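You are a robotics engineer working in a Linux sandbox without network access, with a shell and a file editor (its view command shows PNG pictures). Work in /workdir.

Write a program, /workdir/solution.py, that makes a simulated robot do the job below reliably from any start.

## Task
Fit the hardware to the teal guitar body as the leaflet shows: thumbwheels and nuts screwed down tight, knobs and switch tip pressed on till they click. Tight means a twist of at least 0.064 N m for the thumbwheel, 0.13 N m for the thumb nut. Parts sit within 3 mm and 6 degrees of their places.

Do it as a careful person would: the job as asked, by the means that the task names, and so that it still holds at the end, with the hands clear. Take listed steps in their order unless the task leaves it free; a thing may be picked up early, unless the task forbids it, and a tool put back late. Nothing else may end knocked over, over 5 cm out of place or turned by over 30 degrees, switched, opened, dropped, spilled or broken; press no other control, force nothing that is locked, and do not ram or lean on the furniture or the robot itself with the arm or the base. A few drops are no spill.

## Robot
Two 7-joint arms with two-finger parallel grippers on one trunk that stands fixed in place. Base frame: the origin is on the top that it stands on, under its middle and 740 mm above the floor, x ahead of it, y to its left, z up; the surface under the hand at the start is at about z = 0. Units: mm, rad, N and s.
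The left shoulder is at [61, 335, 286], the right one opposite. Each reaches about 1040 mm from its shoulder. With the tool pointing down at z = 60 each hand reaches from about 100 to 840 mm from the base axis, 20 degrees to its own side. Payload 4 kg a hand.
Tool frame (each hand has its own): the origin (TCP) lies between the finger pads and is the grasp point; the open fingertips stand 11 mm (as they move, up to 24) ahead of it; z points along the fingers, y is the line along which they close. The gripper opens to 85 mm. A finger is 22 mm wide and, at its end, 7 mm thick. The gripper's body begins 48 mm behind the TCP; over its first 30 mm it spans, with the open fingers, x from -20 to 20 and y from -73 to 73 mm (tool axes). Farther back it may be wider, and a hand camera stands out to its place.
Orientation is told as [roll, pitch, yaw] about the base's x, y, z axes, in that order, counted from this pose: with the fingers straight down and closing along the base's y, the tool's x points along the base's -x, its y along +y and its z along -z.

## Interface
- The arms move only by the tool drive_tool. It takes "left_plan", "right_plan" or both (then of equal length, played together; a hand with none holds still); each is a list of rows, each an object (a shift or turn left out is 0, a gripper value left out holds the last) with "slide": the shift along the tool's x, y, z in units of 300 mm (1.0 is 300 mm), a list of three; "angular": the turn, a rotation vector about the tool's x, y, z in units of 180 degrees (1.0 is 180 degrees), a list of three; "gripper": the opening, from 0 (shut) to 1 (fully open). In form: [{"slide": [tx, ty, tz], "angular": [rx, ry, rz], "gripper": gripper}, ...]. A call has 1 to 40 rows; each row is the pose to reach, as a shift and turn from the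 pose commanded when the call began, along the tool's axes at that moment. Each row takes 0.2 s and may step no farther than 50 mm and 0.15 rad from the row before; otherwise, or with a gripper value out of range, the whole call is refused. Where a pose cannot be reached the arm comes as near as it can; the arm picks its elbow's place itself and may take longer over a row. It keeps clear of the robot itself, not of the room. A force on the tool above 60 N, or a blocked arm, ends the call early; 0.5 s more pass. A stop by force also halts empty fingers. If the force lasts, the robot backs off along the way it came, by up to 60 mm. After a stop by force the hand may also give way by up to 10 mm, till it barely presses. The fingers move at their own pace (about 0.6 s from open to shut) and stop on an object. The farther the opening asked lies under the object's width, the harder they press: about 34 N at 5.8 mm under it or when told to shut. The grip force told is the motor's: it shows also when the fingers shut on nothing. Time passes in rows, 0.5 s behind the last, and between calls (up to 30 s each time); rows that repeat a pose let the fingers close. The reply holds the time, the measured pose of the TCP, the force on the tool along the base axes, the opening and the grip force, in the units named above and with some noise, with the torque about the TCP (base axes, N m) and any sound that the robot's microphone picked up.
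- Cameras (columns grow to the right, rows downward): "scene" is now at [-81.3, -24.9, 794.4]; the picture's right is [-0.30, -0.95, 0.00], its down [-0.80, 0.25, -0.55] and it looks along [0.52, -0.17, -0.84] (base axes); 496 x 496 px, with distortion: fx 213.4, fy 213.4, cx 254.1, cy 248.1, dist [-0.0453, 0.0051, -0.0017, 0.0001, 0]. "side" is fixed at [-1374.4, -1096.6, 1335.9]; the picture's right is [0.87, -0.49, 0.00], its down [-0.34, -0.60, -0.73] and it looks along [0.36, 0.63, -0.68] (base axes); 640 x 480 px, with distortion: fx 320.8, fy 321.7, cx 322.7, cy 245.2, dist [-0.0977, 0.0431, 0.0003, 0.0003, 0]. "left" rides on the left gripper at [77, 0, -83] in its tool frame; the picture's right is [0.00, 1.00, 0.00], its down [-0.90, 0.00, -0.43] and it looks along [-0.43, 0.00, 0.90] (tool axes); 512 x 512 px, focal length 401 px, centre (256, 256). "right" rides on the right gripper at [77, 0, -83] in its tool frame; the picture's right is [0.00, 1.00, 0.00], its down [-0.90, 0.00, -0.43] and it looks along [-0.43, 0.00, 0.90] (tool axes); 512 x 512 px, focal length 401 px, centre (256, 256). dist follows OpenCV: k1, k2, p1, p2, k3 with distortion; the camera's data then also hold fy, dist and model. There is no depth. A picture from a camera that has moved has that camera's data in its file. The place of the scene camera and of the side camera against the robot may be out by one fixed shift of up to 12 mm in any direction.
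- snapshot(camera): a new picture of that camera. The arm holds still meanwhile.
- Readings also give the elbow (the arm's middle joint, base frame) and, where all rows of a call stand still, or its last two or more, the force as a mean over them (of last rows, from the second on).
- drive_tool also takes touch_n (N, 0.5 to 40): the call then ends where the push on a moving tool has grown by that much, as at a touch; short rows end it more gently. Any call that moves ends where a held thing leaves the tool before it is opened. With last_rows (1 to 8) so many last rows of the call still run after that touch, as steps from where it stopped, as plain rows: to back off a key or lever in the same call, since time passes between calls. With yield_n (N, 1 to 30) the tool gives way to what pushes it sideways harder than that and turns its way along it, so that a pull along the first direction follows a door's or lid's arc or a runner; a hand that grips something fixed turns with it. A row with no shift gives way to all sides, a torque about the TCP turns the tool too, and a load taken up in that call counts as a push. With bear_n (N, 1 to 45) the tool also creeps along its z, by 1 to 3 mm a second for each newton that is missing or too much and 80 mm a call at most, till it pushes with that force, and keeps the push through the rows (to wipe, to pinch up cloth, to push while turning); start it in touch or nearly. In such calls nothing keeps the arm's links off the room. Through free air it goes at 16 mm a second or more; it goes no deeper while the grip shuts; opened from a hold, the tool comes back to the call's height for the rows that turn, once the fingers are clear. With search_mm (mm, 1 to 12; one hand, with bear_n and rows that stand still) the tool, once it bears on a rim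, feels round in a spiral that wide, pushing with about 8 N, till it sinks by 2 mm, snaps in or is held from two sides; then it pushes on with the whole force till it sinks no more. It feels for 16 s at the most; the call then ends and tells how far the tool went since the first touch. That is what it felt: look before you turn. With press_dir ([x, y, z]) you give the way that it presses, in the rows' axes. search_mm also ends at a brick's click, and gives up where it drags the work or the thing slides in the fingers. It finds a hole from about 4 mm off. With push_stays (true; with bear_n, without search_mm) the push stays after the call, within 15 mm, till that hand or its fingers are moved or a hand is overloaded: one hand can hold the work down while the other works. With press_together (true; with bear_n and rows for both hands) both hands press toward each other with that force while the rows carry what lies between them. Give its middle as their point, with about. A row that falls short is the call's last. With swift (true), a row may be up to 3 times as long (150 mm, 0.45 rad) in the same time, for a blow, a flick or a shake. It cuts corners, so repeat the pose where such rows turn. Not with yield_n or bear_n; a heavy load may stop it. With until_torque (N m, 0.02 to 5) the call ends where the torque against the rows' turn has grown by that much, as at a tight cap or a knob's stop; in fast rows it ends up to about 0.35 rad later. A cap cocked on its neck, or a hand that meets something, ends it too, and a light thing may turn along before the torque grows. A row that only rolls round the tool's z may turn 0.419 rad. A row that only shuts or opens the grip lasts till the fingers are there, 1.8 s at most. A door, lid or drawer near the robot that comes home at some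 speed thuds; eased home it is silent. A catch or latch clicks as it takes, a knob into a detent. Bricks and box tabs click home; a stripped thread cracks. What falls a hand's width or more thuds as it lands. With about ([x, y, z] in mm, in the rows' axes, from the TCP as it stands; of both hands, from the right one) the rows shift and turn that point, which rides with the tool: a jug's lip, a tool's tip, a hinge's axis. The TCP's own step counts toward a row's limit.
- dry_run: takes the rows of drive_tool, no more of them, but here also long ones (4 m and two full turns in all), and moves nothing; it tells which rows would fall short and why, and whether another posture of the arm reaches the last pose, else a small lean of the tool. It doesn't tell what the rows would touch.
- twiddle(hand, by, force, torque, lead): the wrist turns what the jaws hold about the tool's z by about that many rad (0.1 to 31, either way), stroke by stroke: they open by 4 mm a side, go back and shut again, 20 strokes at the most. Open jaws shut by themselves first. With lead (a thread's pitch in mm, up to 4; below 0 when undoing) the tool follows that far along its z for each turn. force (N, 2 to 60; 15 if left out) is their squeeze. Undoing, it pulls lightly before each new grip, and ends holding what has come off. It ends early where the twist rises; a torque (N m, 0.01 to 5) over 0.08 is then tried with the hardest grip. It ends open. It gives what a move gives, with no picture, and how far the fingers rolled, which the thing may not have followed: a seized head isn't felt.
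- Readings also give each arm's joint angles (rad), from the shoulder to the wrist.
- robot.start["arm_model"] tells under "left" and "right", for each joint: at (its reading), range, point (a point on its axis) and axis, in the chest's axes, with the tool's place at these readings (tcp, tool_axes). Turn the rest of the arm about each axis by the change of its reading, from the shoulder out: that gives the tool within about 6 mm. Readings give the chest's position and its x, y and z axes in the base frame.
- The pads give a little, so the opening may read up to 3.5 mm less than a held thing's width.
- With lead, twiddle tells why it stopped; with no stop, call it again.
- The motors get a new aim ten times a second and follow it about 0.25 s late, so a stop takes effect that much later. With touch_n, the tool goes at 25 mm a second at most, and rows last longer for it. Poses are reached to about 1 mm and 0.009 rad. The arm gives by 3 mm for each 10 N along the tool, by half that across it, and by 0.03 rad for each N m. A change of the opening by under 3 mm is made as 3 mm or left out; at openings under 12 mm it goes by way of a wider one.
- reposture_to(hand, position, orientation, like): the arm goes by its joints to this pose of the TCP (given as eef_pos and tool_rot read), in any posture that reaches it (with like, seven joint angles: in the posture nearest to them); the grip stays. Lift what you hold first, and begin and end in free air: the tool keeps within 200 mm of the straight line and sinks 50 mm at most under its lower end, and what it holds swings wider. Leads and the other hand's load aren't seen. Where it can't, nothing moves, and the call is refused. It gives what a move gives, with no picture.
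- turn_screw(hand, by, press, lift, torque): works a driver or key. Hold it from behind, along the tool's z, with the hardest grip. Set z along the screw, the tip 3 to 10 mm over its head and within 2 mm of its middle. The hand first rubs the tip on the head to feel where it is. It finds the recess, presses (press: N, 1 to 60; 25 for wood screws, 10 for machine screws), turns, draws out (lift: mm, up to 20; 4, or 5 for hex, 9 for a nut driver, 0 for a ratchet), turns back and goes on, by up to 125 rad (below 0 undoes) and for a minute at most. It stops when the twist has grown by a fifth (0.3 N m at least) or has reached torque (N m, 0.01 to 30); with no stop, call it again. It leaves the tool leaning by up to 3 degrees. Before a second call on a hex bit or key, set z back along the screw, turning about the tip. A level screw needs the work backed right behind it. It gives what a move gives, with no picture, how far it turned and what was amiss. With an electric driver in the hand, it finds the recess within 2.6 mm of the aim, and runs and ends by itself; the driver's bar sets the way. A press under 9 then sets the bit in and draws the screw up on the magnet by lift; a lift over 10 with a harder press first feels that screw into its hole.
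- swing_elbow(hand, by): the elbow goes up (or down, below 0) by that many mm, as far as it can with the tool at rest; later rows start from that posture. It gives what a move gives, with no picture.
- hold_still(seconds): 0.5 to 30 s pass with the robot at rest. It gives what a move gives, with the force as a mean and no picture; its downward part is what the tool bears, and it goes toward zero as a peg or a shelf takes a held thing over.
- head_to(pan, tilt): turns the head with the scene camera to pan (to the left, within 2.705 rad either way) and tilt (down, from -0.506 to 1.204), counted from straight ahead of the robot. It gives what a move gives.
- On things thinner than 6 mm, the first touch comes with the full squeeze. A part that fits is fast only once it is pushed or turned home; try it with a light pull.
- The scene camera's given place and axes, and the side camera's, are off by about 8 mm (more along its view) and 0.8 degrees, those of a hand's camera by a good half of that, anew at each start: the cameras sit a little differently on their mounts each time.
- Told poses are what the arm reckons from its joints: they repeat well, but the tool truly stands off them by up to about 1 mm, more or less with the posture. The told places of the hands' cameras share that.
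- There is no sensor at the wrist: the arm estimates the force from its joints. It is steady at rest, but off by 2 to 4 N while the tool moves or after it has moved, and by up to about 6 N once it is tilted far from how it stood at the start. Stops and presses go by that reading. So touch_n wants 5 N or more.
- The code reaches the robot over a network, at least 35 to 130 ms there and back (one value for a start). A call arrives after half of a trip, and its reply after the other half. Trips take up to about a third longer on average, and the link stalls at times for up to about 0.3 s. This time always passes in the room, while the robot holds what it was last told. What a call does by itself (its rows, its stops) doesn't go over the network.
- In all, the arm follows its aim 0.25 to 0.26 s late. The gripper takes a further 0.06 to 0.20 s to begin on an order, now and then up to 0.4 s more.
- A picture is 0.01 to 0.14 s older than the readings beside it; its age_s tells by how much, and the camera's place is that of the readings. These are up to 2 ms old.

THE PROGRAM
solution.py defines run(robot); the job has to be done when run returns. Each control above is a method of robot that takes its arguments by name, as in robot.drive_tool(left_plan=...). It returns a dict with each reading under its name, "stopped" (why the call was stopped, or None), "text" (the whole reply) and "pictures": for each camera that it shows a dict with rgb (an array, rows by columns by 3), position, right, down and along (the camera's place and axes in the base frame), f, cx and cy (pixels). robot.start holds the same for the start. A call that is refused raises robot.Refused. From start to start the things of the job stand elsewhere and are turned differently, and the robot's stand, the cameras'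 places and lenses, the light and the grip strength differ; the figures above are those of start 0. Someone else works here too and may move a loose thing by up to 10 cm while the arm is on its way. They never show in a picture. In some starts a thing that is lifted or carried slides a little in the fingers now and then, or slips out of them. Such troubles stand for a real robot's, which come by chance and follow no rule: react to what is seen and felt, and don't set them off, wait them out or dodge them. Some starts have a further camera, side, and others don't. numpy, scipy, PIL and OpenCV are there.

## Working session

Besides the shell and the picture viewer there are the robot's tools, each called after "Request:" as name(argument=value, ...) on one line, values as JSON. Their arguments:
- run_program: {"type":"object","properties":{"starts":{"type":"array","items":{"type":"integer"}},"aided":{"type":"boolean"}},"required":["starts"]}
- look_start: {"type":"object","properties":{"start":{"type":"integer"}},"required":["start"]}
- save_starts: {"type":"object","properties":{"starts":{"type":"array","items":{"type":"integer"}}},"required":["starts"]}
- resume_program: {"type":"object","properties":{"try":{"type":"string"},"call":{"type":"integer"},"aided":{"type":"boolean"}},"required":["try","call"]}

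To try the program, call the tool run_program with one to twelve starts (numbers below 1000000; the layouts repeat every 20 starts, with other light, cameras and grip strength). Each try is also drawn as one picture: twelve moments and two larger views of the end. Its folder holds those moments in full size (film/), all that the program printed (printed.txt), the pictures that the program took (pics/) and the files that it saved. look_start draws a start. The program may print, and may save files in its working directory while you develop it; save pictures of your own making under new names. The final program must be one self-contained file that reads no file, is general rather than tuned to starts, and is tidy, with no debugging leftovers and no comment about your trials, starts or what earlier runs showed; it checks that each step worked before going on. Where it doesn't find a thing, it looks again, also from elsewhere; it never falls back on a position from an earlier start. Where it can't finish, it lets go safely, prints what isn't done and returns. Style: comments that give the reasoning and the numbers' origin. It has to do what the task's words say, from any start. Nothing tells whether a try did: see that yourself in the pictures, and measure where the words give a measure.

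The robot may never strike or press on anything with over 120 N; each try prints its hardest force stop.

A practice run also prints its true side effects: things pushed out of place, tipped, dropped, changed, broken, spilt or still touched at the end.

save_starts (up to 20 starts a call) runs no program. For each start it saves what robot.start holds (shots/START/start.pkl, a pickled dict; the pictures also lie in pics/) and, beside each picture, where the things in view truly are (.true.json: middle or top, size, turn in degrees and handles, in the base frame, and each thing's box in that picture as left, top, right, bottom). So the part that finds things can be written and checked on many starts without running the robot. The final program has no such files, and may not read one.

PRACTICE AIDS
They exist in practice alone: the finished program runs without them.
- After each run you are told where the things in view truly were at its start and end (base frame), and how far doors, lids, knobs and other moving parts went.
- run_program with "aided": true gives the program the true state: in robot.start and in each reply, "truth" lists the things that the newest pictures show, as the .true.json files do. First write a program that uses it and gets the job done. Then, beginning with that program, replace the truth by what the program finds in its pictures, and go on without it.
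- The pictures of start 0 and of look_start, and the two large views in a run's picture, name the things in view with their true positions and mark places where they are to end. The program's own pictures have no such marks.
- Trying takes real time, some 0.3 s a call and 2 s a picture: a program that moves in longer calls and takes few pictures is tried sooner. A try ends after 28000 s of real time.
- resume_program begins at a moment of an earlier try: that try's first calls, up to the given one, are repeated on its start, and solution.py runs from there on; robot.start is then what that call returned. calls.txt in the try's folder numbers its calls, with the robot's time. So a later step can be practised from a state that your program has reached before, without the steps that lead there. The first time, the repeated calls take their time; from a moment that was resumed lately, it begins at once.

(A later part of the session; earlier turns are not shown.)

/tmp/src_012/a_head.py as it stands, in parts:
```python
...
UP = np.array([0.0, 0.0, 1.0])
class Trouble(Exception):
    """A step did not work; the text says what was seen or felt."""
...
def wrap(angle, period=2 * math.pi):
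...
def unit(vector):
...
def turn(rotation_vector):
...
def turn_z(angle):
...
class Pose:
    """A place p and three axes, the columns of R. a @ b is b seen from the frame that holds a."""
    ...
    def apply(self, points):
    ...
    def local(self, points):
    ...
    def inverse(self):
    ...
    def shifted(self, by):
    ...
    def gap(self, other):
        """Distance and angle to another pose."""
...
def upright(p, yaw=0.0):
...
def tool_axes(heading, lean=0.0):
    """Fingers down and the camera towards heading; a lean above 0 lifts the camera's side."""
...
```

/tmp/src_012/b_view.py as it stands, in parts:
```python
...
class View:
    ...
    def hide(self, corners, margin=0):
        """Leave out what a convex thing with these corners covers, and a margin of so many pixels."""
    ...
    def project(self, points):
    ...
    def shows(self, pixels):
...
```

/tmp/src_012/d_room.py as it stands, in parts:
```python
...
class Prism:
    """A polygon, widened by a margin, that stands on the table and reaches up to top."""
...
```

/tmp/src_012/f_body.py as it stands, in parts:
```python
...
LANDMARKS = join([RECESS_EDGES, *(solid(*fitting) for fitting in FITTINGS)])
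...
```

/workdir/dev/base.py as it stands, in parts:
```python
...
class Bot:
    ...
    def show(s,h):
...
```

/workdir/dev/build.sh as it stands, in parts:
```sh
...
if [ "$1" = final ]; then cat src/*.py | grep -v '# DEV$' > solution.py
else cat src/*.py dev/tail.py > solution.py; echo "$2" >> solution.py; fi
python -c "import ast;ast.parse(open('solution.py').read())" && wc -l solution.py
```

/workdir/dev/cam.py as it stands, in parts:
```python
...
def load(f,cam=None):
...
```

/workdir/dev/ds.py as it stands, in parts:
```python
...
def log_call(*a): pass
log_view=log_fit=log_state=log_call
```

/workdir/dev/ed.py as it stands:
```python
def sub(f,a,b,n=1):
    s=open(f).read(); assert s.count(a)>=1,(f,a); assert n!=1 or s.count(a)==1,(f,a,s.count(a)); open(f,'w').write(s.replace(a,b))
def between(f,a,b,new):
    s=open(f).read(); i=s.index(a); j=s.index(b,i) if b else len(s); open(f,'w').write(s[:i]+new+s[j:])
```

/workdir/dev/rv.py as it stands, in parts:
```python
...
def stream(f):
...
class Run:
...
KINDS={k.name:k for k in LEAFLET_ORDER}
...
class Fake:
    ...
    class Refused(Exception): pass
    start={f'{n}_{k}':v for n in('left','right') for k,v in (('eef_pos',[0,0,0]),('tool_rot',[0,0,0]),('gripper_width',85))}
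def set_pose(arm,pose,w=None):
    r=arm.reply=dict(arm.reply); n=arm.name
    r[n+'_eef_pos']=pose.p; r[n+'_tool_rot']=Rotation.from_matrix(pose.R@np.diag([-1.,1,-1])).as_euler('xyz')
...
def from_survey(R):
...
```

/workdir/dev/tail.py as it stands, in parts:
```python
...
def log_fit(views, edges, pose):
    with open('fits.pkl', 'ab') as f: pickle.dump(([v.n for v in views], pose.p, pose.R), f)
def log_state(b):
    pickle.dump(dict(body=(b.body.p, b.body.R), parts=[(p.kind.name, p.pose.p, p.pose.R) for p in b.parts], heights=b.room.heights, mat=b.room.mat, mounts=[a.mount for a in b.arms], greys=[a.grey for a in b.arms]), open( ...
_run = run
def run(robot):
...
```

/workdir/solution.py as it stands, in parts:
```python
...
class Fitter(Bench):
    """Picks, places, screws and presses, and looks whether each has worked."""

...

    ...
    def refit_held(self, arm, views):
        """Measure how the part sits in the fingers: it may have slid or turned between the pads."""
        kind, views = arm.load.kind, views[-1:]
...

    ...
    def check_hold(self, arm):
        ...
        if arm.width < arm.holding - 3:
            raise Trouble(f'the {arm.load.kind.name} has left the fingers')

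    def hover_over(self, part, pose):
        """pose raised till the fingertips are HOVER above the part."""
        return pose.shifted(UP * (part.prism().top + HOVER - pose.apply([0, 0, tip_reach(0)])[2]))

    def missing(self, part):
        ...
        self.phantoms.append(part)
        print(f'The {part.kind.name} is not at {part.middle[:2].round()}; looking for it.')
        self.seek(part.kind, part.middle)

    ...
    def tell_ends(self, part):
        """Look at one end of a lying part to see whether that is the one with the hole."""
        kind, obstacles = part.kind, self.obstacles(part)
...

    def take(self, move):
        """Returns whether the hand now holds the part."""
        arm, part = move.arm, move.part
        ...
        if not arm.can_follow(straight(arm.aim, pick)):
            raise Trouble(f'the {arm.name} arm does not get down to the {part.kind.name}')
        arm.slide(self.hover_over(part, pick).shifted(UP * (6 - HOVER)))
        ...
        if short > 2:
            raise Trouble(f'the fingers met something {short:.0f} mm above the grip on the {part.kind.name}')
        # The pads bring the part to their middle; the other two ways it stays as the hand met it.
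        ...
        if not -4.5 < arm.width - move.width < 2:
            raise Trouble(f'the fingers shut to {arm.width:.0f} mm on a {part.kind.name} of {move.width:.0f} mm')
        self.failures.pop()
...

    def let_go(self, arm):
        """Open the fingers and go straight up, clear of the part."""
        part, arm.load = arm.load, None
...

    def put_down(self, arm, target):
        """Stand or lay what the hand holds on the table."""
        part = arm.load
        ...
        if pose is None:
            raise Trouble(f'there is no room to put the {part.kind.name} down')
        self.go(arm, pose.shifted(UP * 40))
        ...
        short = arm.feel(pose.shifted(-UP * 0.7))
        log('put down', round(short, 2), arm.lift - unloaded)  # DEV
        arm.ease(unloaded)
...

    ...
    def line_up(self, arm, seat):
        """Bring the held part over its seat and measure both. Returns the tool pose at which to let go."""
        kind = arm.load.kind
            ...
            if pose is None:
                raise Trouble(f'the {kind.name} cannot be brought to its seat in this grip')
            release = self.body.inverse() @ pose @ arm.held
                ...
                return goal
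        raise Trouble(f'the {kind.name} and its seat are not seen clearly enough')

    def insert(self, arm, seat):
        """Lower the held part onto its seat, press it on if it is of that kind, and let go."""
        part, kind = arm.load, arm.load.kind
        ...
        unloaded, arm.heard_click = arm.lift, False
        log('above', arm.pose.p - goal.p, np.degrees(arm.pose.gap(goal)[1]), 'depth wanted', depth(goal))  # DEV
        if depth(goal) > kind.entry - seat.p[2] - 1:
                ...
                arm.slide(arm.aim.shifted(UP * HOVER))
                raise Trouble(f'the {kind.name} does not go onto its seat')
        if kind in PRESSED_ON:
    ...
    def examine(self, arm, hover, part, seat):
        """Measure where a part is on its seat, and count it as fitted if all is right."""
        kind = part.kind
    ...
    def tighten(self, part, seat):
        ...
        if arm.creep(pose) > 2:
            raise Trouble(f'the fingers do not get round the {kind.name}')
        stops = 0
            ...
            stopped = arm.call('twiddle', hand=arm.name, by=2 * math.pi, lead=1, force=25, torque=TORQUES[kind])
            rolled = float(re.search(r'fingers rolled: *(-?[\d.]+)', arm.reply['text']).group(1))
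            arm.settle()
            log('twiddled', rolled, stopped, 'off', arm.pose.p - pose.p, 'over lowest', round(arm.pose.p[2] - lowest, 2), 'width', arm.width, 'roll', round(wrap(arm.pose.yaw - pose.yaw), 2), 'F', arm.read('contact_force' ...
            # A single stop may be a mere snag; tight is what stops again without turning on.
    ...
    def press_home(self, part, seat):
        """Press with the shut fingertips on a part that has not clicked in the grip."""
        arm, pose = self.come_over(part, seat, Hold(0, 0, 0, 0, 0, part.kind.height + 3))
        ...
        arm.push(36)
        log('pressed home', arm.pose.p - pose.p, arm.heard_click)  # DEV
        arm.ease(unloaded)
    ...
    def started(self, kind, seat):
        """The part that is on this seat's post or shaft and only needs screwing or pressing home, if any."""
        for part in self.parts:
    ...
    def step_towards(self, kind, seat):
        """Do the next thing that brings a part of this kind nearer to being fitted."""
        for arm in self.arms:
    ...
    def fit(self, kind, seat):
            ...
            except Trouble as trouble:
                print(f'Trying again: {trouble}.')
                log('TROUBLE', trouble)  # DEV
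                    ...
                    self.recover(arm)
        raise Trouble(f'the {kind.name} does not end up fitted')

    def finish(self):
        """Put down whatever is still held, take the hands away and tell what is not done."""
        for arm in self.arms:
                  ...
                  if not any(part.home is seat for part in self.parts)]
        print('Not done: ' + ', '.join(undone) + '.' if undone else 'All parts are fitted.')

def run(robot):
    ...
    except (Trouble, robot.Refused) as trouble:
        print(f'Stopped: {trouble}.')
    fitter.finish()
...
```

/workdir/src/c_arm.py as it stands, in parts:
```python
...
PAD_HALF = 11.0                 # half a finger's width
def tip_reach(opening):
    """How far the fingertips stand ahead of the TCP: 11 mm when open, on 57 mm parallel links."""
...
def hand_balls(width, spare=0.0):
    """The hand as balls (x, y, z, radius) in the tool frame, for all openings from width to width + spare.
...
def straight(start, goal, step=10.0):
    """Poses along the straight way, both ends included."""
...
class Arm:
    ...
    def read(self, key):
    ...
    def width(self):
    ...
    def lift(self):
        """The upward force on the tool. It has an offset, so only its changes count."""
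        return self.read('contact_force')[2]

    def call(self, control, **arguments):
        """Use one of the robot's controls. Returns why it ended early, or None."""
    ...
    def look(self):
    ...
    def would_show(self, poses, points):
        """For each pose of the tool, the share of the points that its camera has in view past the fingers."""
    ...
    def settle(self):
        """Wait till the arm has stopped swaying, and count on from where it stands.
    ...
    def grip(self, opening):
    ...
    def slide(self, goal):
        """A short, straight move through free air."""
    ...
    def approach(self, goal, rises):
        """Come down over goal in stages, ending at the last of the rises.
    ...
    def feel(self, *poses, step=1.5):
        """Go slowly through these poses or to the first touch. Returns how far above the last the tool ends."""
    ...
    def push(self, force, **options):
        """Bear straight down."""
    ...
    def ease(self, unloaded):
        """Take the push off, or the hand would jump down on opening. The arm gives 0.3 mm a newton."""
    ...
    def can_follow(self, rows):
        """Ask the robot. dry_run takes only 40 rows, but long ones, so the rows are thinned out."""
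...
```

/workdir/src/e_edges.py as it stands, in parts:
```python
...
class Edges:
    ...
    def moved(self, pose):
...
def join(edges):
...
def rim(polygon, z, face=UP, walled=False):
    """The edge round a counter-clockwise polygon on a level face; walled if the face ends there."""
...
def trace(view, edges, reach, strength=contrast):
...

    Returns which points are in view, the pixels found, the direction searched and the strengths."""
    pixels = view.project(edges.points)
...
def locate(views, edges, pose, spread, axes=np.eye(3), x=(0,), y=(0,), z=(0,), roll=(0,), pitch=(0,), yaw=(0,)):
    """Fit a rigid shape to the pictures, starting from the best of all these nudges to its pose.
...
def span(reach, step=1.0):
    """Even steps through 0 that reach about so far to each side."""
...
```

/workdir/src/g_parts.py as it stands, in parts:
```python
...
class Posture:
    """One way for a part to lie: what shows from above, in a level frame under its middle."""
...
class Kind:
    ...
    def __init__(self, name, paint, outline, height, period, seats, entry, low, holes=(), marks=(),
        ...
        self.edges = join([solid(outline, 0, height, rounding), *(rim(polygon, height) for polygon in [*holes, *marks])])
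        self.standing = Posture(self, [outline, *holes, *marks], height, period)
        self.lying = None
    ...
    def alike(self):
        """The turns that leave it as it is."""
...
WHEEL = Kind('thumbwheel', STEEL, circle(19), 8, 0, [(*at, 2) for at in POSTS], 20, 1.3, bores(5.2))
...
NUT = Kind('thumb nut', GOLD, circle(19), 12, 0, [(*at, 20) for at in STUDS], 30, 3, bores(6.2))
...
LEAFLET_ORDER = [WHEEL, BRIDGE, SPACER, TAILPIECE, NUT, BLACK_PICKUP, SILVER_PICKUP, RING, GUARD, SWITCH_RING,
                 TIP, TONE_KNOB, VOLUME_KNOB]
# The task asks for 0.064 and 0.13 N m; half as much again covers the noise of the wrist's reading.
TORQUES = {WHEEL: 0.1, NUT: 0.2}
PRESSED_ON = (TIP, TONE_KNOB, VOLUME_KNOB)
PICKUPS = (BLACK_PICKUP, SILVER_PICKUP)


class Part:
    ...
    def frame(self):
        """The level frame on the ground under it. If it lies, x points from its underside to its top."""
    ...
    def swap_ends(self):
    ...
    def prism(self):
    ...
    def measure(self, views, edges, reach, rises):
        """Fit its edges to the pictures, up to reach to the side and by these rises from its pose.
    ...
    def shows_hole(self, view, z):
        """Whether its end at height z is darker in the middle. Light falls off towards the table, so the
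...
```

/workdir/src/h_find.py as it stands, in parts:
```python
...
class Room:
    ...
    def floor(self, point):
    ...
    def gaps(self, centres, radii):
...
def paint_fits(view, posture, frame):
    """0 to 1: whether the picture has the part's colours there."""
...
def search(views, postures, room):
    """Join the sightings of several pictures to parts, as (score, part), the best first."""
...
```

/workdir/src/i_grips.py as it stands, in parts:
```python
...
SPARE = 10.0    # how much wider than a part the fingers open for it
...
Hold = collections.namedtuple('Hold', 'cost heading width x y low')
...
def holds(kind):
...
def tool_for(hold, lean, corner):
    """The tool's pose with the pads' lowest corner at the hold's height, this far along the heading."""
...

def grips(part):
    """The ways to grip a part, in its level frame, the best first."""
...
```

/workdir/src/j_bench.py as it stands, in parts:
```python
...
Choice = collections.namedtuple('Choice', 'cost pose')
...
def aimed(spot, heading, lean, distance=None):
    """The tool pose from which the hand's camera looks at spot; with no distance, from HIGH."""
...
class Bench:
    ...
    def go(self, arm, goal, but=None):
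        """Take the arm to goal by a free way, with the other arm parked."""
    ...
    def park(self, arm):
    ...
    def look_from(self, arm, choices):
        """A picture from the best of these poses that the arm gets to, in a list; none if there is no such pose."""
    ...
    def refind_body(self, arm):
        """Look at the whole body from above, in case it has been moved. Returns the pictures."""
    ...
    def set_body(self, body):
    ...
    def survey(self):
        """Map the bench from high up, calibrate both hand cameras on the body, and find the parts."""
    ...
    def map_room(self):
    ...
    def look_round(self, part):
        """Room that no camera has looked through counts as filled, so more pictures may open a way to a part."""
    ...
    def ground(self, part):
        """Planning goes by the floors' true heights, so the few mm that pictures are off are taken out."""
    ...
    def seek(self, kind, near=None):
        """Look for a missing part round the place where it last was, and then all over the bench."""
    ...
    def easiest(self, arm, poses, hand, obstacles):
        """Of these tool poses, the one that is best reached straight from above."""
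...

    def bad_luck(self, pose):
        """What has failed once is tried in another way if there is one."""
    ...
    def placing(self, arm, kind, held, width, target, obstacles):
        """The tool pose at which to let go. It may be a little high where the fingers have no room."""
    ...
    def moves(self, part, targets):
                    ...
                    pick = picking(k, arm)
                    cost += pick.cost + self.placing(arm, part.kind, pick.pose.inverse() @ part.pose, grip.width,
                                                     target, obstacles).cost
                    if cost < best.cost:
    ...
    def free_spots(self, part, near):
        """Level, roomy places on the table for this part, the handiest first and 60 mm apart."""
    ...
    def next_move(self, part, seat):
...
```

```bash
cd /workdir; cat > src/k_work.py <<'E'


# ---------------------------------------------------------------- measuring from near

HOVER = 22.0    # how far over a thing the hand stops to look


class Inspector(Bench):
    """Measures parts and seats with the camera of the hand that is going to work on them."""

    def hover_over(self, part, pose):
        """pose raised till the fingertips are HOVER above the part."""
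        return pose.shifted(UP * (part.prism().top + HOVER - pose.apply([0, 0, tip_reach(0)])[2]))

    def check_hold(self, arm):
        if arm.load is not None and arm.width < arm.holding - 3:
            raise Trouble(f'the {arm.load.kind.name} has left the fingers')

    def look_twice(self, arm, hover, points, but=None):
        """Two pictures of these points for depth, the second from hover.

        The tool's axes stay as they will be for the work, so that errors of arm and camera cancel."""
        heading = turn_z(math.atan2(hover.R[1, 0], hover.R[0, 0]))
        # Set back by 55 mm the camera is nearly over the thing.
        poses = [hover.shifted(heading @ shift) for shift in (
            (-55, 0, 5), (-55, 0, 40), (-30, 45, 25), (-30, -45, 25), (0, 45, 40), (0, -45, 40), (45, 0, 40), (0, 0, 70))]
        views = self.look_from(arm, [Choice(k / 2 + 5 * (1 - share), pose) for k, (pose, share)
                                     in enumerate(zip(poses, arm.would_show(poses, points))) if share > 0.4])
        self.check_hold(arm)
        self.go(arm, hover, but)
        views.append(arm.look())
        self.check_hold(arm)
        return views

    def missing(self, part):
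        self.parts.remove(part)
        self.phantoms.append(part)
        print(f'The {part.kind.name} is not at {part.middle[:2].round()}; looking for it.')
        self.seek(part.kind, part.middle)

    def refit_loose(self, arm, part, pose):
        """Measure a loose part from over this tool pose. Returns the last picture, or None if it is not there."""
        kind, before, doubts = part.kind, part.pose, self.doubts(part)
        views = self.look_twice(arm, self.hover_over(part, pose), before.apply(kind.corners), part)
        match = part.measure(views, kind.edges, 6, span(1.5, 1.5)).mean()
        paint = max(paint_fits(view, kind.lying if part.lies else kind.standing, part.frame) for view in views)
        log('loose', kind.name, 'at', part.middle, 'off', part.pose.p - before.p, round(wrap(part.pose.yaw - before.yaw), 3), 'match', match, 'paint', round(paint, 2))  # DEV
        log_fit(views, kind, part.pose)  # DEV
        # Good fits match by 0.65 and more. What has been found here a second time is believed more readily.
        if match < (0.35 if doubts else 0.5) or paint < 0.3 * (match < 0.7 or not doubts):
            part.pose = before
            self.missing(part)
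            return None
        if kind in PRESSED_ON and not part.lies:
            if all(part.shows_hole(view, 0 if part.inverted else kind.height) for view in views) != part.inverted:
                part.swap_ends()
        return views[-1]

    def tell_ends(self, part):
        """Look at one end of a lying part to see whether that is the one with the hole."""
        kind, obstacles = part.kind, self.obstacles(part)
        poses = [self.hover_over(part, part.frame @ Pose(R=tool_axes(heading + skew, lean)) @ Pose(-UP * 24))
                 for heading in (0, math.pi) for skew in (0, -0.3, 0.3) for lean in (-0.25, 0)]
        arm, pose = self.handiest(poses, hand_balls(2 * kind.radius, 30), obstacles)
        arm.grip(2 * kind.radius + 30)
        view = self.refit_loose(arm, part, pose)
        if view is not None:
            facing_top = part.pose.local(view.camera.p)[2] > 0
            if part.shows_hole(view, kind.height * facing_top) == facing_top:
                part.swap_ends()
            part.ends_known = True
            self.ground(part)

    def refit_held(self, arm, view):
        """Measure how the part sits in the fingers: it may have slid or turned between the pads."""
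        kind, tool = arm.load.kind, view.tool
        pads = tool @ Pose(UP * (tip_reach(arm.width) - 4))
        own = pads.inverse() @ tool @ arm.held
        normal = unit(np.cross(tool.R[:, 1], pads.p - view.camera.p))
        axes = np.column_stack([normal, tool.R[:, 1], np.cross(normal, tool.R[:, 1])])
        # One picture does not tell how far away the part is, so that is left out of the fit.
        skew = 0.01 * bool(kind.period)
        fits = []
        for pitch, play in (((0,), 0.002), (span(0.44, 0.04), 0.03)):
            spread = [1, 0.6, 0.02, skew, play, skew]
            pose, _ = locate([view], kind.edges.moved(own), pads, spread, axes, x=span(8), pitch=pitch)
            # The grip is known to 0.35 mm. What the part is off by more, it has slid downwards.
            off = (pose.p - pads.p) @ normal
            way = 0.35 ** 2 * normal + max(0, 4 * off ** 2 - 0.35 ** 2) * normal[2] * UP
            pose = pose.shifted(off * (way / (way @ normal) - normal))
            fits.append(locate([view], kind.edges.moved(own), pose, spread, axes))
        log('held', kind.name, *[x for pose, match in fits for x in (pads.local(pose.p), Rotation.from_matrix(pads.R.T @ pose.R).as_rotvec(degrees=True), match, '|')])  # DEV
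        (straight_on, plain_match), (turned, match) = fits
        arm.held = tool.inverse() @ (turned if match[0] > plain_match[0] + 0.1 else straight_on) @ own
        log_fit([view], kind, tool @ arm.held)  # DEV

    def landmarks(self, views):
        """The edges of the body and of the fitted parts that these pictures can show."""
        fitted = [part for part in self.parts if part.seat is not None]
        shapes = [(None, LANDMARKS.moved(self.body))] + [(part, part.kind.proud.moved(part.pose)) for part in fitted]
        kept = []
        for owner, edges in shapes:
            rays = np.array([unit(view.camera.p - edges.points) for view in views])
            points = edges.points + rays * np.array([0, 3, 7, 12, 18, 26])[:, None, None, None]
            shown = np.any([view.shows(view.project(edges.points)) for view in views], 0)
            for part in fitted:
                if part is not owner:
                    shown &= part.prism().gaps(points, 0.01).min((0, 1)) > 0
            kept.append(edges[shown])
        return join(kept)

    def refit_body(self, views, seat, kind, poses, least=0.45):
        """Measure the body's pose at a seat, past a part of this kind with these poses in the pictures.

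        Returns whether it is about where it was."""
        views = [copy.copy(view) for view in views]
        for view, pose in zip(views, poses):
            view.usable = view.usable.copy()
            for corners in kind.blocks:
                view.hide(pose.apply(corners), 4)
        at = self.body @ seat
        edges = self.landmarks(views).moved(at.inverse())
        found, match = locate(views, edges, at, [1, 1, 1, 0, 0, 0.01], x=span(4), y=span(4), z=span(1), yaw=span(0.01, 0.01))
        log('body', 'off', found.p - at.p, round(np.degrees(wrap(found.yaw - at.yaw)), 2), 'match', match, 'points', len(edges.points))  # DEV
        if match.max() >= least:
            self.set_body(found @ seat.inverse())
        return match.max() >= least

    def regain_body(self, arm):
        """Find the body from above, and then its fittings. Returns whether it has been moved."""
        before, views = self.body, self.refind_body(arm)
        views += self.look_from(arm, [Choice(abs(lean - 0.3), aimed(self.body.p, heading, lean, 260))
                                      for heading in np.arange(12) * math.pi / 6 for lean in (0, 0.3, 0.6)])
        if views:
            edges = self.landmarks(views).moved(self.body.inverse())
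            found, match = locate(views, edges, self.body, [1, 1, 1, 0, 0, 0.01],
                                  x=span(9, 1.5), y=span(9, 1.5), yaw=span(0.06, 0.012))
            log('regained', found.p - before.p, np.degrees(found.yaw - before.yaw), match)  # DEV
            self.set_body(found)
        distance, angle = before.gap(self.body)
        return distance > 3 or angle > 0.02

    def examine(self, arm, hover, part, seat):
        """Measure where a part is on its seat, and count it as fitted if all is right."""
        kind = part.kind
        views = self.look_twice(arm, hover, part.pose.apply(kind.corners), part)
        if not self.refit_body(views, seat, kind, [part.pose] * 2) and self.regain_body(arm):
            raise Trouble('the body has been moved')
        part.pose = home = min((self.body @ seat @ alike for alike in kind.alike()), key=lambda pose: pose.gap(part.pose)[1])
        match = part.measure(views, kind.proud, 2, np.arange(-2, kind.entry - seat.p[2] + 2))
        off, angle = home.local(part.pose.p), home.gap(part.pose)[1]
        log('seat', kind.name, 'off', off, 'angle', round(np.degrees(angle), 1), 'match', match)  # DEV
        log_fit(views, kind, part.pose)  # DEV
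        if match.mean() < 0.4:
            self.missing(part)
        # Two thirds of the 3 mm and 6 degrees allowed leave room for the measurement's own error.
        elif np.linalg.norm(off * [1, 1, 1 if off[2] > 0 else 0.5]) < 2 and angle < 0.07:
            if part.fast or kind not in (*THREADS, *PRESSED_ON):
                part.home, part.seat = seat, self.body.inverse() @ part.pose


# ---------------------------------------------------------------- the work

def corner_first(entry, held):
    """Tool poses that hook a pickup into its cavity, from the pose at which it is level with the rim.

    It has 0.6 mm of play a side, and caught on the rim it turns in the fingers and wedges. Tilted, one
    corner enters with 2 mm to spare; laid against the cavity's corner it then levels out inside."""
    level = entry @ held
    # The corner that is away from the hand, so that the tilt stands the hand up.
    x, y, _ = np.where(entry.R[:, 2] @ level.R > 0, 1, -1)
    corner = Pose((19 * x, 35 * y, 0))
    return [level @ corner @ Pose((out * x, out * y, z), turn(tilt * np.array([-0.065 * y, 0.11 * x, 0])))
            @ corner.inverse() @ held.inverse()
            for tilt, out, z in ((1, -1.5, 3), (1, -1.5, -2.5), (1, 1.3, -2.5), (0.5, 1.3, -2.5), (0, 1.3, -2.5), (0, 0, -4))]


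class Fitter(Inspector):
    """Picks, places, screws and presses, and looks whether each has worked."""

    # ---- taking and putting down

    def take(self, move):
        """Returns whether the hand now holds the part."""
        arm, part = move.arm, move.part
        planned, inverted = part.frame, part.inverted
        arm.grip(move.width + SPARE)
        if self.refit_loose(arm, part, move.pick) is None:
            return False
        pick = part.frame @ planned.inverse() @ move.pick
        if pick.gap(move.pick)[0] > 4 or part.inverted != inverted:
            self.ground(part)
            return False
        self.failures.append(pick)
        if not arm.can_follow(straight(arm.aim, pick)):
            raise Trouble(f'the {arm.name} arm does not get down to the {part.kind.name}')
        above = self.hover_over(part, pick).p[2] - HOVER - pick.p[2]
        arm.approach(pick, (above + 11, above + 3))
        short = arm.feel(pick, step=3)
        log('down', round(short, 2), arm.pose.p - pick.p, 'lift', arm.lift)  # DEV
        if short > 2:
            raise Trouble(f'the fingers met something {short:.0f} mm above the grip on the {part.kind.name}')
        arm.grip(0)
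        arm.settle()
        log('shut', round(arm.width, 1), 'of', move.width, 'moved', arm.pose.p - pick.p, 'lift', arm.lift)  # DEV
        # The pads give, so the opening reads up to 3.5 mm less than the width.
        if not -4.5 < arm.width - move.width < 2:
            raise Trouble(f'the fingers shut to {arm.width:.0f} mm on a {part.kind.name} of {move.width:.0f} mm')
        self.failures.pop()
        # The pads bring the part to their middle; the other two ways it stays as the hand met it.
        arm.load, arm.holding = part, arm.width
        arm.held = gripped(pick, part).shifted(arm.pose.local(pick.p) * [1, 0, 1])
        arm.slide(arm.aim.shifted(UP * 36))
        return True

    def let_go(self, arm):
        """Open the fingers and go straight up, clear of the part."""
        part, arm.load = arm.load, None
        part.pose = arm.pose @ arm.held
        arm.grip(arm.holding + 1.5 + SPARE)
        arm.slide(self.hover_over(part, arm.aim))

    def put_down(self, arm, target):
        """Stand or lay what the hand holds on the table."""
        part = arm.load
        _, pose = self.placing(arm, part.kind, arm.held, arm.holding + 1.5, target, self.obstacles())
        if pose is None:
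            raise Trouble(f'there is no room to put the {part.kind.name} down')
        release = pose @ arm.held
        self.go(arm, pose.shifted(UP * 40))
        view = arm.look()
        self.check_hold(arm)
        self.refit_held(arm, view)
        pose = release @ arm.held.inverse()
        arm.approach(pose, (18, 6))
        unloaded = arm.lift
        short = arm.feel(pose.shifted(-UP * 1.2))
        log('put down', round(short, 2), arm.lift - unloaded)  # DEV
        arm.ease(unloaded)
        self.let_go(arm)
        part.pose = Pose(part.pose.p, release.R).shifted(UP * (self.room.floor(part.middle) - part.frame.p[2]))

    def set_aside(self, arm):
        """Put what the hand holds down wherever there is room, the way up that it is."""
        now = arm.pose @ arm.held
        part = Part(arm.load.kind, now)
        own = upright((0, 0, 0)) if not part.lies and not part.inverted else part.frame.inverse() @ now
        for spot, yaw in itertools.product(self.free_spots(arm.load, arm.pose.p)[:6], (0, 1.5, -1.5)):
            if arm.load is not None:
                self.check_hold(arm)
                with contextlib.suppress(Trouble):
                    self.put_down(arm, upright(spot, part.frame.yaw + yaw) @ own)

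    # ---- fitting

    def line_up(self, arm, seat):
        """Bring the held part over its seat and measure both. Returns the tool pose at which to let go."""
        kind, least = arm.load.kind, 0.45
        for _ in range(4):
            _, pose = self.placing(arm, kind, arm.held, arm.holding + 1.5, self.body @ seat, self.obstacles())
            if pose is None:
                raise Trouble(f'the {kind.name} cannot be brought to its seat in this grip')
            release = self.body.inverse() @ pose @ arm.held
            hover = pose.shifted(UP * (max(kind.entry, 8) + HOVER - release.p[2]))
            views = self.look_twice(arm, hover, (self.body @ seat).apply(kind.corners))
            self.refit_held(arm, views[-1])
            if not self.refit_body(views, seat, kind, [view.tool @ arm.held for view in views], least):
                # If it is where it was after all, the pictures are merely poor.
                least = 0.45 if self.regain_body(arm) else 0.2
                continue
            goal = self.body @ release @ arm.held.inverse()
            distance, angle = goal.gap(pose)
            if distance < 5 and angle < 0.08:
                return goal
        raise Trouble(f'the {kind.name} and its seat are not seen clearly enough')

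    def insert(self, arm, seat):
        """Lower the held part onto its seat, press it on if it is of that kind, and let go."""
        part, kind = arm.load, arm.load.kind
        goal = self.line_up(arm, seat)

        def depth(pose):
            return kind.entry - self.body.local((pose @ arm.held).p)[2]

        entry, full = goal.shifted(UP * depth(goal)), kind.entry - seat.p[2]
        # A threaded part stops where its thread begins, and one that is pressed on 2 mm before its click.
        wanted = min(depth(goal), full - THREADS.get(kind, 2 * (kind in PRESSED_ON))) - 1.2
        arm.approach(entry, (16, 11, 7, 3.5))
        unloaded, arm.heard_click = arm.lift, False
        log('above', arm.pose.p - entry.p, np.degrees(arm.pose.gap(goal)[1]), 'depth wanted', wanted)  # DEV
        lead_in = corner_first(entry, arm.held) if kind in PICKUPS else []
        arm.feel(*lead_in, goal.shifted(-UP * 1.2 * (depth(goal) > full - 1)))
        log('lowered', arm.pose.p - entry.p, np.degrees(arm.pose.gap(goal)[1]), 'depth', depth(arm.pose), 'force', arm.read('contact_force'), 'lift', arm.lift - unloaded)  # DEV
        if depth(arm.pose) < wanted:
            arm.slide(Pose(arm.aim.p, goal.R))
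            arm.push(10, search_mm=6 if self.bad_luck(goal) else 4)
            log('searched', arm.pose.p - entry.p, 'depth', depth(arm.pose), 'force', arm.read('contact_force'))  # DEV
        if depth(arm.pose) < min(wanted, 6):
            self.failures.append(goal)
            arm.ease(unloaded)
            arm.slide(arm.aim.shifted(UP * HOVER))
            raise Trouble(f'the {kind.name} does not go onto its seat')
        # The pads hold about 27 N along the fingers; off its shaft, so much would turn the part over.
        for force in (19, 26):
            if kind in PRESSED_ON and not arm.heard_click and (force < 20 or depth(arm.pose) > wanted):
                arm.push(force)
                log('pressed', force, 'depth', depth(arm.pose), arm.heard_click)  # DEV
        part.fast = kind in PRESSED_ON and arm.heard_click
        arm.ease(unloaded)
        log('eased', 'depth', depth(arm.pose), 'lift', arm.lift - unloaded)  # DEV
        self.let_go(arm)
        self.examine(arm, arm.aim, part, seat)

    def started(self, kind, seat):
        """The part that is on this seat's post or shaft and only needs screwing or pressing home, if any."""
        for part in self.parts:
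            if part.kind is kind and part.seat is None and kind in (*THREADS, *PRESSED_ON):
                x, y, z = self.body.local(part.pose.p) - seat.p
                if math.hypot(x, y) < 2.2 and -4 < z < kind.entry - seat.p[2] - 1 and part.pose.R[2, 2] > 0.99:
                    return part
        return None

    def come_over(self, part, seat, hold):
        """Bring a hand upright over a started part and look again. Returns the arm and its pose for this hold."""
        tool = tool_for(hold, 0, -PAD_HALF)
        poses = [part.frame @ alike @ tool for alike in part.kind.alike()]
        arm, pose = self.handiest(poses, hand_balls(hold.width, SPARE), self.obstacles(part))
        arm.grip(2 * part.kind.radius + SPARE)
        self.examine(arm, self.hover_over(part, pose), part, seat)
        return arm, Pose([*self.body.apply(seat.p)[:2], part.pose.p[2] + tool.p[2]], pose.R)

    def tighten(self, part, seat):
        kind = part.kind
        arm, pose = self.come_over(part, seat, holds(kind)[0])
        if self.started(kind, seat) is not part:
            return
        way = max(0, self.body.local(part.pose.p)[2] - seat.p[2])
        arm.approach(pose, (kind.height + 14, kind.height + 7, kind.height + 2))
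        if arm.feel(pose, step=3) > 2:
            raise Trouble(f'the fingers do not get round the {kind.name}')
        turns, stopped = 0.0, None
        for _ in range(14):
            # One turn a call. The arm does not follow steps as fine as the thread, so it is set down in between.
            before, stopped = stopped, arm.call('twiddle', hand=arm.name, by=2 * math.pi, lead=PITCH, force=25,
                                                torque=TORQUES[kind])
            rolled = float(re.search(r'fingers rolled: *(-?[\d.]+)', arm.reply['text']).group(1))
            turns += rolled / (2 * math.pi)
            arm.settle()
            log('twiddled', rolled, stopped, 'off', arm.pose.p - pose.p, 'way', way, 'width', arm.width, 'F', arm.read('contact_force'))  # DEV
            # A single stop may be a mere snag; tight is what stops again without turning on.
            if before and stopped and rolled < 0.3:
                part.fast = 'torque' in stopped
                break
            axes = turn_z(arm.pose.yaw - pose.yaw) @ pose.R
            arm.slide(Pose(pose.p - UP * min(turns * PITCH, way), axes))
        arm.grip(2 * kind.radius + SPARE)
        arm.slide(self.hover_over(part, arm.aim))
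        self.examine(arm, self.hover_over(part, pose), part, seat)

    def press_home(self, part, seat):
        """Press with the shut fingertips on a part that has not clicked in the grip."""
        arm, pose = self.come_over(part, seat, Hold(0, 0, 0, 0, 0, part.kind.height))
        if self.started(part.kind, seat) is not part:
            return
        arm.grip(0)
        arm.approach(pose, (12, 4))
        unloaded, arm.heard_click = arm.lift, False
        arm.feel(pose.shifted(-UP * 6))
        arm.push(36)
        log('pressed home', arm.pose.p - pose.p, arm.heard_click)  # DEV
        arm.ease(unloaded)
        arm.slide(self.hover_over(part, arm.aim))
        # Having borne more than any of these fits needs, it is judged by its height alone.
        part.fast = True
        arm.grip(2 * part.kind.radius + SPARE)
        self.examine(arm, arm.aim, part, seat)

    # ---- the job

    def step_towards(self, kind, seat):
        """Do the next thing that brings a part of this kind nearer to being fitted."""
        for arm in self.arms:
            if arm.load is not None:
                return self.insert(arm, seat)
        part = self.started(kind, seat)
        if part is not None:
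            return (self.tighten if kind in THREADS else self.press_home)(part, seat)
        loose = [part for part in self.parts if part.kind is kind and part.seat is None]
        if not loose:
            return self.seek(kind)
        for part in loose:
            if part.lies and kind in PRESSED_ON and not part.ends_known:
                return self.tell_ends(part)
        moves = [move for move in (self.next_move(part, seat) for part in loose) if move]
        if not moves:
            # Either more pictures open a way, or it is no such part and is looked for anew.
            self.look_round(loose[0])
            if self.next_move(loose[0], seat) is None:
                self.missing(loose[0])
            raise Trouble(f'no hand had room to take a {kind.name}')
        target = self.body @ seat
        move = min(moves, key=lambda move: move.cost + 3 * (move.target.gap(target)[0] > 1))
        log('move', kind.name, move.arm.name, 'cost', round(move.cost, 2), 'w', move.width, 'lean', round(math.asin(move.pick.R[2, 0]), 2), 'from', move.part.middle, 'to', move.target.p)  # DEV
        if not self.take(move):
            return None
        if move.target.gap(target)[0] < 1:
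            return self.insert(move.arm, seat)
        return self.put_down(move.arm, move.target)

    def recover(self, arm, regrip):
        """After trouble: look for what has fallen, and get an empty hand up out of whatever it is in."""
        arm.settle()
        part = arm.load
        if part is not None and arm.width < arm.holding - 3:
            arm.load, part.pose = None, arm.pose @ arm.held
            self.parts.remove(part)
            arm.slide(arm.aim.shifted(UP * 30 * (arm.aim.p[2] < 130)))
            self.seek(part.kind, part.middle)
        elif part is not None and regrip:
            self.set_aside(arm)
        elif part is None and not arm.parked and arm.aim.p[2] < 130:
            arm.grip(arm.width + SPARE)
            arm.slide(arm.aim.shifted(UP * 40))

    def fit(self, kind, seat):
        troubles = 0
        for _ in range(24):
            if any(part.home is seat for part in self.parts):
                return
            log_step(self, kind, seat)  # DEV
            try:
                self.step_towards(kind, seat)
            except Trouble as trouble:
                log('TROUBLE', trouble)  # DEV
                troubles += 1
                if troubles > 7:
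                    raise
                print(f'Trying again: {trouble}.')
                for arm in self.arms:
                    with contextlib.suppress(Trouble):
                        self.recover(arm, troubles % 2 == 0)
        raise Trouble(f'the {kind.name} does not end up fitted')

    def finish(self):
        """Put down whatever is still held, take the hands away and tell what is not done."""
        for arm in self.arms:
            with contextlib.suppress(Trouble):
                if arm.load is not None:
                    self.set_aside(arm)
            if not arm.parked:
                self.park(arm)
        undone = [kind.name for kind in LEAFLET_ORDER for seat in kind.seats
                  if not any(part.home is seat for part in self.parts)]
        print('Not done: ' + ', '.join(undone) + '.' if undone else 'All parts are fitted.')


def run(robot):
    fitter = Fitter(robot)
    try:
        fitter.survey()
        for kind in LEAFLET_ORDER:
            for seat in kind.seats:
                fitter.fit(kind, seat)
    except Trouble as trouble:
        print(f'Stopped: {trouble}.')
    finally:
        fitter.finish()
E
python - <<'E'
import sys; sys.path.insert(0,'dev')
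from ed import *
f='src/g_parts.py'
sub(f,"TORQUES = {WHEEL: 0.1, NUT: 0.2}\n","TORQUES = {WHEEL: 0.1, NUT: 0.2}\nTHREADS = {WHEEL: 5.0, NUT: 6.0}    # how far above its seat a part meets its thread\nPITCH = 1.0\n")
sub(f,"        self.standing = Posture(","        self.proud = self.edges[self.edges.points[:, 2] + seats[0][2] > -0.1]     # what shows once it is fitted\n        self.standing = Posture(")
f='src/i_grips.py'
sub(f,"def grips(part):",'''def gripped(tool, part):
    """The part's pose in the tool's frame once the pads have set it square between them."""
    held = tool.inverse() @ part.pose
    closing = held.R[1]
    square = unit(closing * ([0, 0, 1] if abs(closing[2]) > 0.7 else [1, 1, 0]))
    middle = Pose(UP * part.kind.height / 2)
    return held @ middle @ Pose(R=turn(np.cross(square, closing))) @ middle.inverse()


def grips(part):''')
f='src/j_bench.py'
sub(f,"self.placing(arm, part.kind, pick.pose.inverse() @ part.pose, grip.width,\n                                                     target, obstacles).cost","self.placing(arm, part.kind, gripped(pick.pose, part), grip.width, target, obstacles).cost")
sub(f,"    def bad_luck(self, pose):",'''    def handiest(self, poses, hand, obstacles):
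        """The arm that gets best to one of these poses, and that pose. Changing arms takes time."""
        choices = {arm: self.easiest(arm, poses, hand, obstacles) for arm in self.arms}
        arm = min(choices, key=lambda arm: choices[arm].cost + 0.3 * arm.parked)
        if choices[arm].pose is None:
            raise Trouble(f'neither hand gets to {poses[0].p.round()}')
        return arm, choices[arm].pose

    def bad_luck(self, pose):''')
f='dev/tail.py'
sub(f,"pickle.dump(([v.n for v in views], pose.p, pose.R), f)","pickle.dump(([v.n for v in views], pose.p, pose.R, edges.name), f)")
between(f,"_run = run",None,'''def log_step(b, kind, seat):
    log('---', kind.name, seat.p)
    P = lambda p: p and (p.p, p.R)
    part = lambda p: dict(kind=p.kind.name, pose=P(p.pose), ends_known=p.ends_known, fast=p.fast, seat=P(p.seat), home=p.home and p.kind.seats.index(p.home))
    with open('steps.pkl', 'ab') as f: pickle.dump(dict(n=_N[0], t=_T[0], kind=kind.name, seat=kind.seats.index(seat), body=P(b.body), parts=[part(p) for p in b.parts], phantoms=[part(p) for p in b.phantoms],
        failures=[P(p) for p in b.failures], plank=[(p.polygon, p.top) for p in b.plank], overviews=[v.n for v in b.overviews],
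        arms=[dict(reply={k: v for k, v in a.reply.items() if k != 'pictures'}, aim=P(a.aim), parked=a.parked, load=a.load and b.parts.index(a.load), held=P(a.held), holding=a.holding) for a in b.arms]), f)
def run(robot):
    fitter = Fitter(robot)
    try:
        fitter.survey()
        gave = 0
        for kind in globals().get('only', lambda f: LEAFLET_ORDER)(fitter):
            for seat in kind.seats:
                try:
                    if gave < 3: fitter.fit(kind, seat)
                except Exception as trouble:
                    gave += 1
                    print('gave up', trouble); log('GAVE UP', traceback.format_exc()); fitter.finish()
    except Exception as trouble: print('Stopped', trouble); log('STOP', traceback.format_exc())
    try: fitter.finish()
    except Exception: log(traceback.format_exc()); print(traceback.format_exc()[-400:])
    log('END cpu', time.process_time())
''')
sub('dev/ds.py',"log_view=log_fit=log_state=log_call","log_view=log_fit=log_state=log_step=log_call")
sub('dev/rv.py',"('gripper_width',85))}\n","('gripper_width',85))}\n    start['pictures']={n:dict(rgb=np.zeros((512,512,3)),position=[0,0,0],right=[1,0,0],down=[0,1,0],along=[0,0,1],f=401,cx=256,cy=256) for n in ('left','right')}\n")
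open('dev/rv.py','a').write('''
def from_step(R,n):
    """The state at the last step that began at or before picture n."""
    s=[s for s in stream(R.d+'/steps.pkl') if s['n']<=n][-1]; b=from_survey(R); P=lambda x:x and Pose(*x)
    def part(d):
        p=Part(KINDS[d['kind']],P(d['pose'])); p.ends_known=d['ends_known']; p.fast=d['fast']; p.seat=P(d['seat']); p.home=None if d['home'] is None else p.kind.seats[d['home']]; return p
    extra=len(s['overviews'])>len(b.overviews)
    b.body=P(s['body']); b.parts=[part(d) for d in s['parts']]; b.phantoms=[part(d) for d in s['phantoms']]; b.failures=[P(x) for x in s['failures']]; b.plank=[Prism(p,t,.5) for p,t in s['plank']]
    if extra: b.overviews=[R[k] for k in s['overviews']]; b.map_room()
    for a,d in zip(b.arms,s['arms']):
        a.reply=d['reply']; a.aim=P(d['aim']); a.parked=d['parked']; a.load=None if d['load'] is None else b.parts[d['load']]; a.held=P(d['held']); a.holding=d['holding']
    b.kind=KINDS[s['kind']]; b.seat=b.kind.seats[s['seat']]
    return b
''')
E
cat > /tmp/a.py <<'E'
import sys; sys.path.insert(0,'/workdir/dev')
from rv import *
def log(*a): print(*a)
import ds
ds.log=lambda *a: print('   ',*[round(float(x),2) if isinstance(x,(float,np.floating)) else x for x in a])
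# held fits and seat measurements on recorded pictures
for run in ('012_start5','012_start2','012_start13','012_start8','012_start9'):
    R=Run(run); b=from_survey(R); prev=None
    for n,m in R.meta.items():
        if m['load'] and not (R.meta.get(n+1) or {}).get('load'):
            v=R[n]; a=b.arms[m['arm']=='right']; set_pose(a,v.tool,m['w']); a.load=Part(KINDS[m['load']],Pose()); a.held=Pose(*m['held']); t=time.time(); print(run,n,end=''); b.refit_held(a,v); a.load=None
E
python /tmp/a.py
```

```text
012_start5 39    held thumbwheel [-0.12 -0.34 -0.5 ] [-0.  0.  0.] [0.88] | [-0.12 -0.34 -0.46] [-0.   -0.47  0.  ] [0.88] |
012_start5 49    held thumbwheel [-0.15 -0.25 -0.26] [ 0.   -0.01 -0.  ] [0.87] | [-0.13 -0.25 -0.37] [ 0.   -1.46  0.  ] [0.87] |
012_start5 59    held bridge [ 0.17 -0.18  0.32] [ 0.12 -0.    0.26] [0.69] | [ 0.16 -0.17  0.33] [ 0.1  -0.04  0.26] [0.69] |
012_start2 37    held spacer [-0.07 -0.08 -1.77] [ 0. -0.  0.] [0.85] | [ 0.   -0.08 -1.75] [ 0.    1.12 -0.  ] [0.84] |
012_start2 43    held spacer [-0.11 -0.16 -0.08] [-0.   -0.01  0.  ] [0.87] | [-0.13 -0.16 -0.09] [-0.  -0.6  0. ] [0.87] |
012_start2 49    held tailpiece [-0.12 -0.46 -0.08] [0.44 0.08 0.18] [0.82] | [-0.12 -0.45 -0.09] [0.42 0.09 0.16] [0.83] |
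012_start2 55    held thumb nut [-0.08  0.08 -1.12] [-0.    0.01 -0.  ] [0.91] | [-0.09  0.08 -1.11] [-0.    0.23  0.  ] [0.91] |
012_start2 65    held thumb nut [-0.16 -0.5  -0.26] [-0.   -0.08  0.  ] [0.94] | [-0.13 -0.52 -0.51] [-0.   -1.37 -0.  ] [0.95] |
012_start13 37    held bridge pickup [-0.26  0.01 -0.46] [ 0.37 -0.04  0.25] [0.84] | [-0.26  0.01 -0.46] [ 0.36 -0.05  0.24] [0.84] |
012_start13 43    held neck pickup [0.07 0.62 1.93] [0.45 0.06 0.25] [0.7] | [0.07 0.62 1.96] [ 0.4  -0.23  0.23] [0.71] |
012_start13 51    held neck pickup [-0.03  0.08 -0.03] [-0.57 -0.53  0.13] [0.7] | [ 0.13 -0.14  0.1 ] [-0.05 -1.12  0.53] [0.73] |
012_start13 57    held pickup ring [-0.08  0.24 -0.06] [ 0.05 -0.09  0.31] [0.86] | [-0.09  0.25 -0.06] [ 0.06 -0.1   0.31] [0.86] |
012_start13 63    held pickup ring [0.08 0.1  0.09] [0.19 0.29 0.28] [0.9] | [0.08 0.09 0.08] [0.2  0.31 0.28] [0.9] |
012_start13 68    held pickup ring [0.14 0.02 0.13] [-0.42 -0.21  0.27] [0.83] | [-0.08 -0.02 -0.06] [-0.29 -1.68  0.23] [0.87] |
012_start13 72    held pickup ring [-0.05  0.07 -0.01] [0.01 0.07 0.17] [0.88] | [-0.05  0.07 -0.02] [0.02 0.07 0.17] [0.88] |
012_start8 37    held pickguard [-0.06  0.23 -0.06] [ 1.97  0.16 -1.28] [0.95] | [-0.06  0.23 -0.07] [ 1.99  0.18 -1.29] [0.95] |
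012_start8 43    held switch ring [ 0.15 -0.19  0.24] [-0.    0.03  0.  ] [0.82] | [ 0.15 -0.18  0.25] [-0.    0.14  0.  ] [0.82] |
012_start9 37    held tone knob [-0.13  0.36 -0.55] [0.   0.11 0.  ] [0.81] | [-0.12  0.24 -0.54] [-0.    2.29  0.  ] [0.87] |
012_start9 60    held tone knob [-0.29  0.37 -2.57] [-0. -0.  0.] [0.75] | [-0.21  0.54 -2.69] [0.   2.53 0.  ] [0.79] |
012_start9 72    held tone knob [ 0.13  0.21 -1.76] [ 0.  -0.1  0. ] [0.47] | [-0.72  0.28 -3.41] [-0.   -5.95 -0.  ] [0.61] |
012_start9 104    held volume knob [ 0.   0.2 -0. ] [-0.   -0.04  0.  ] [0.73] | [0.04 0.22 0.02] [-0.   -2.46  0.  ] [0.81] |
012_start9 110    held volume knob [0.13 0.37 0.1 ] [-0.   -0.12 -0.  ] [0.77] | [0.1  0.42 0.08] [-0.  -2.5  0. ] [0.82] |
```

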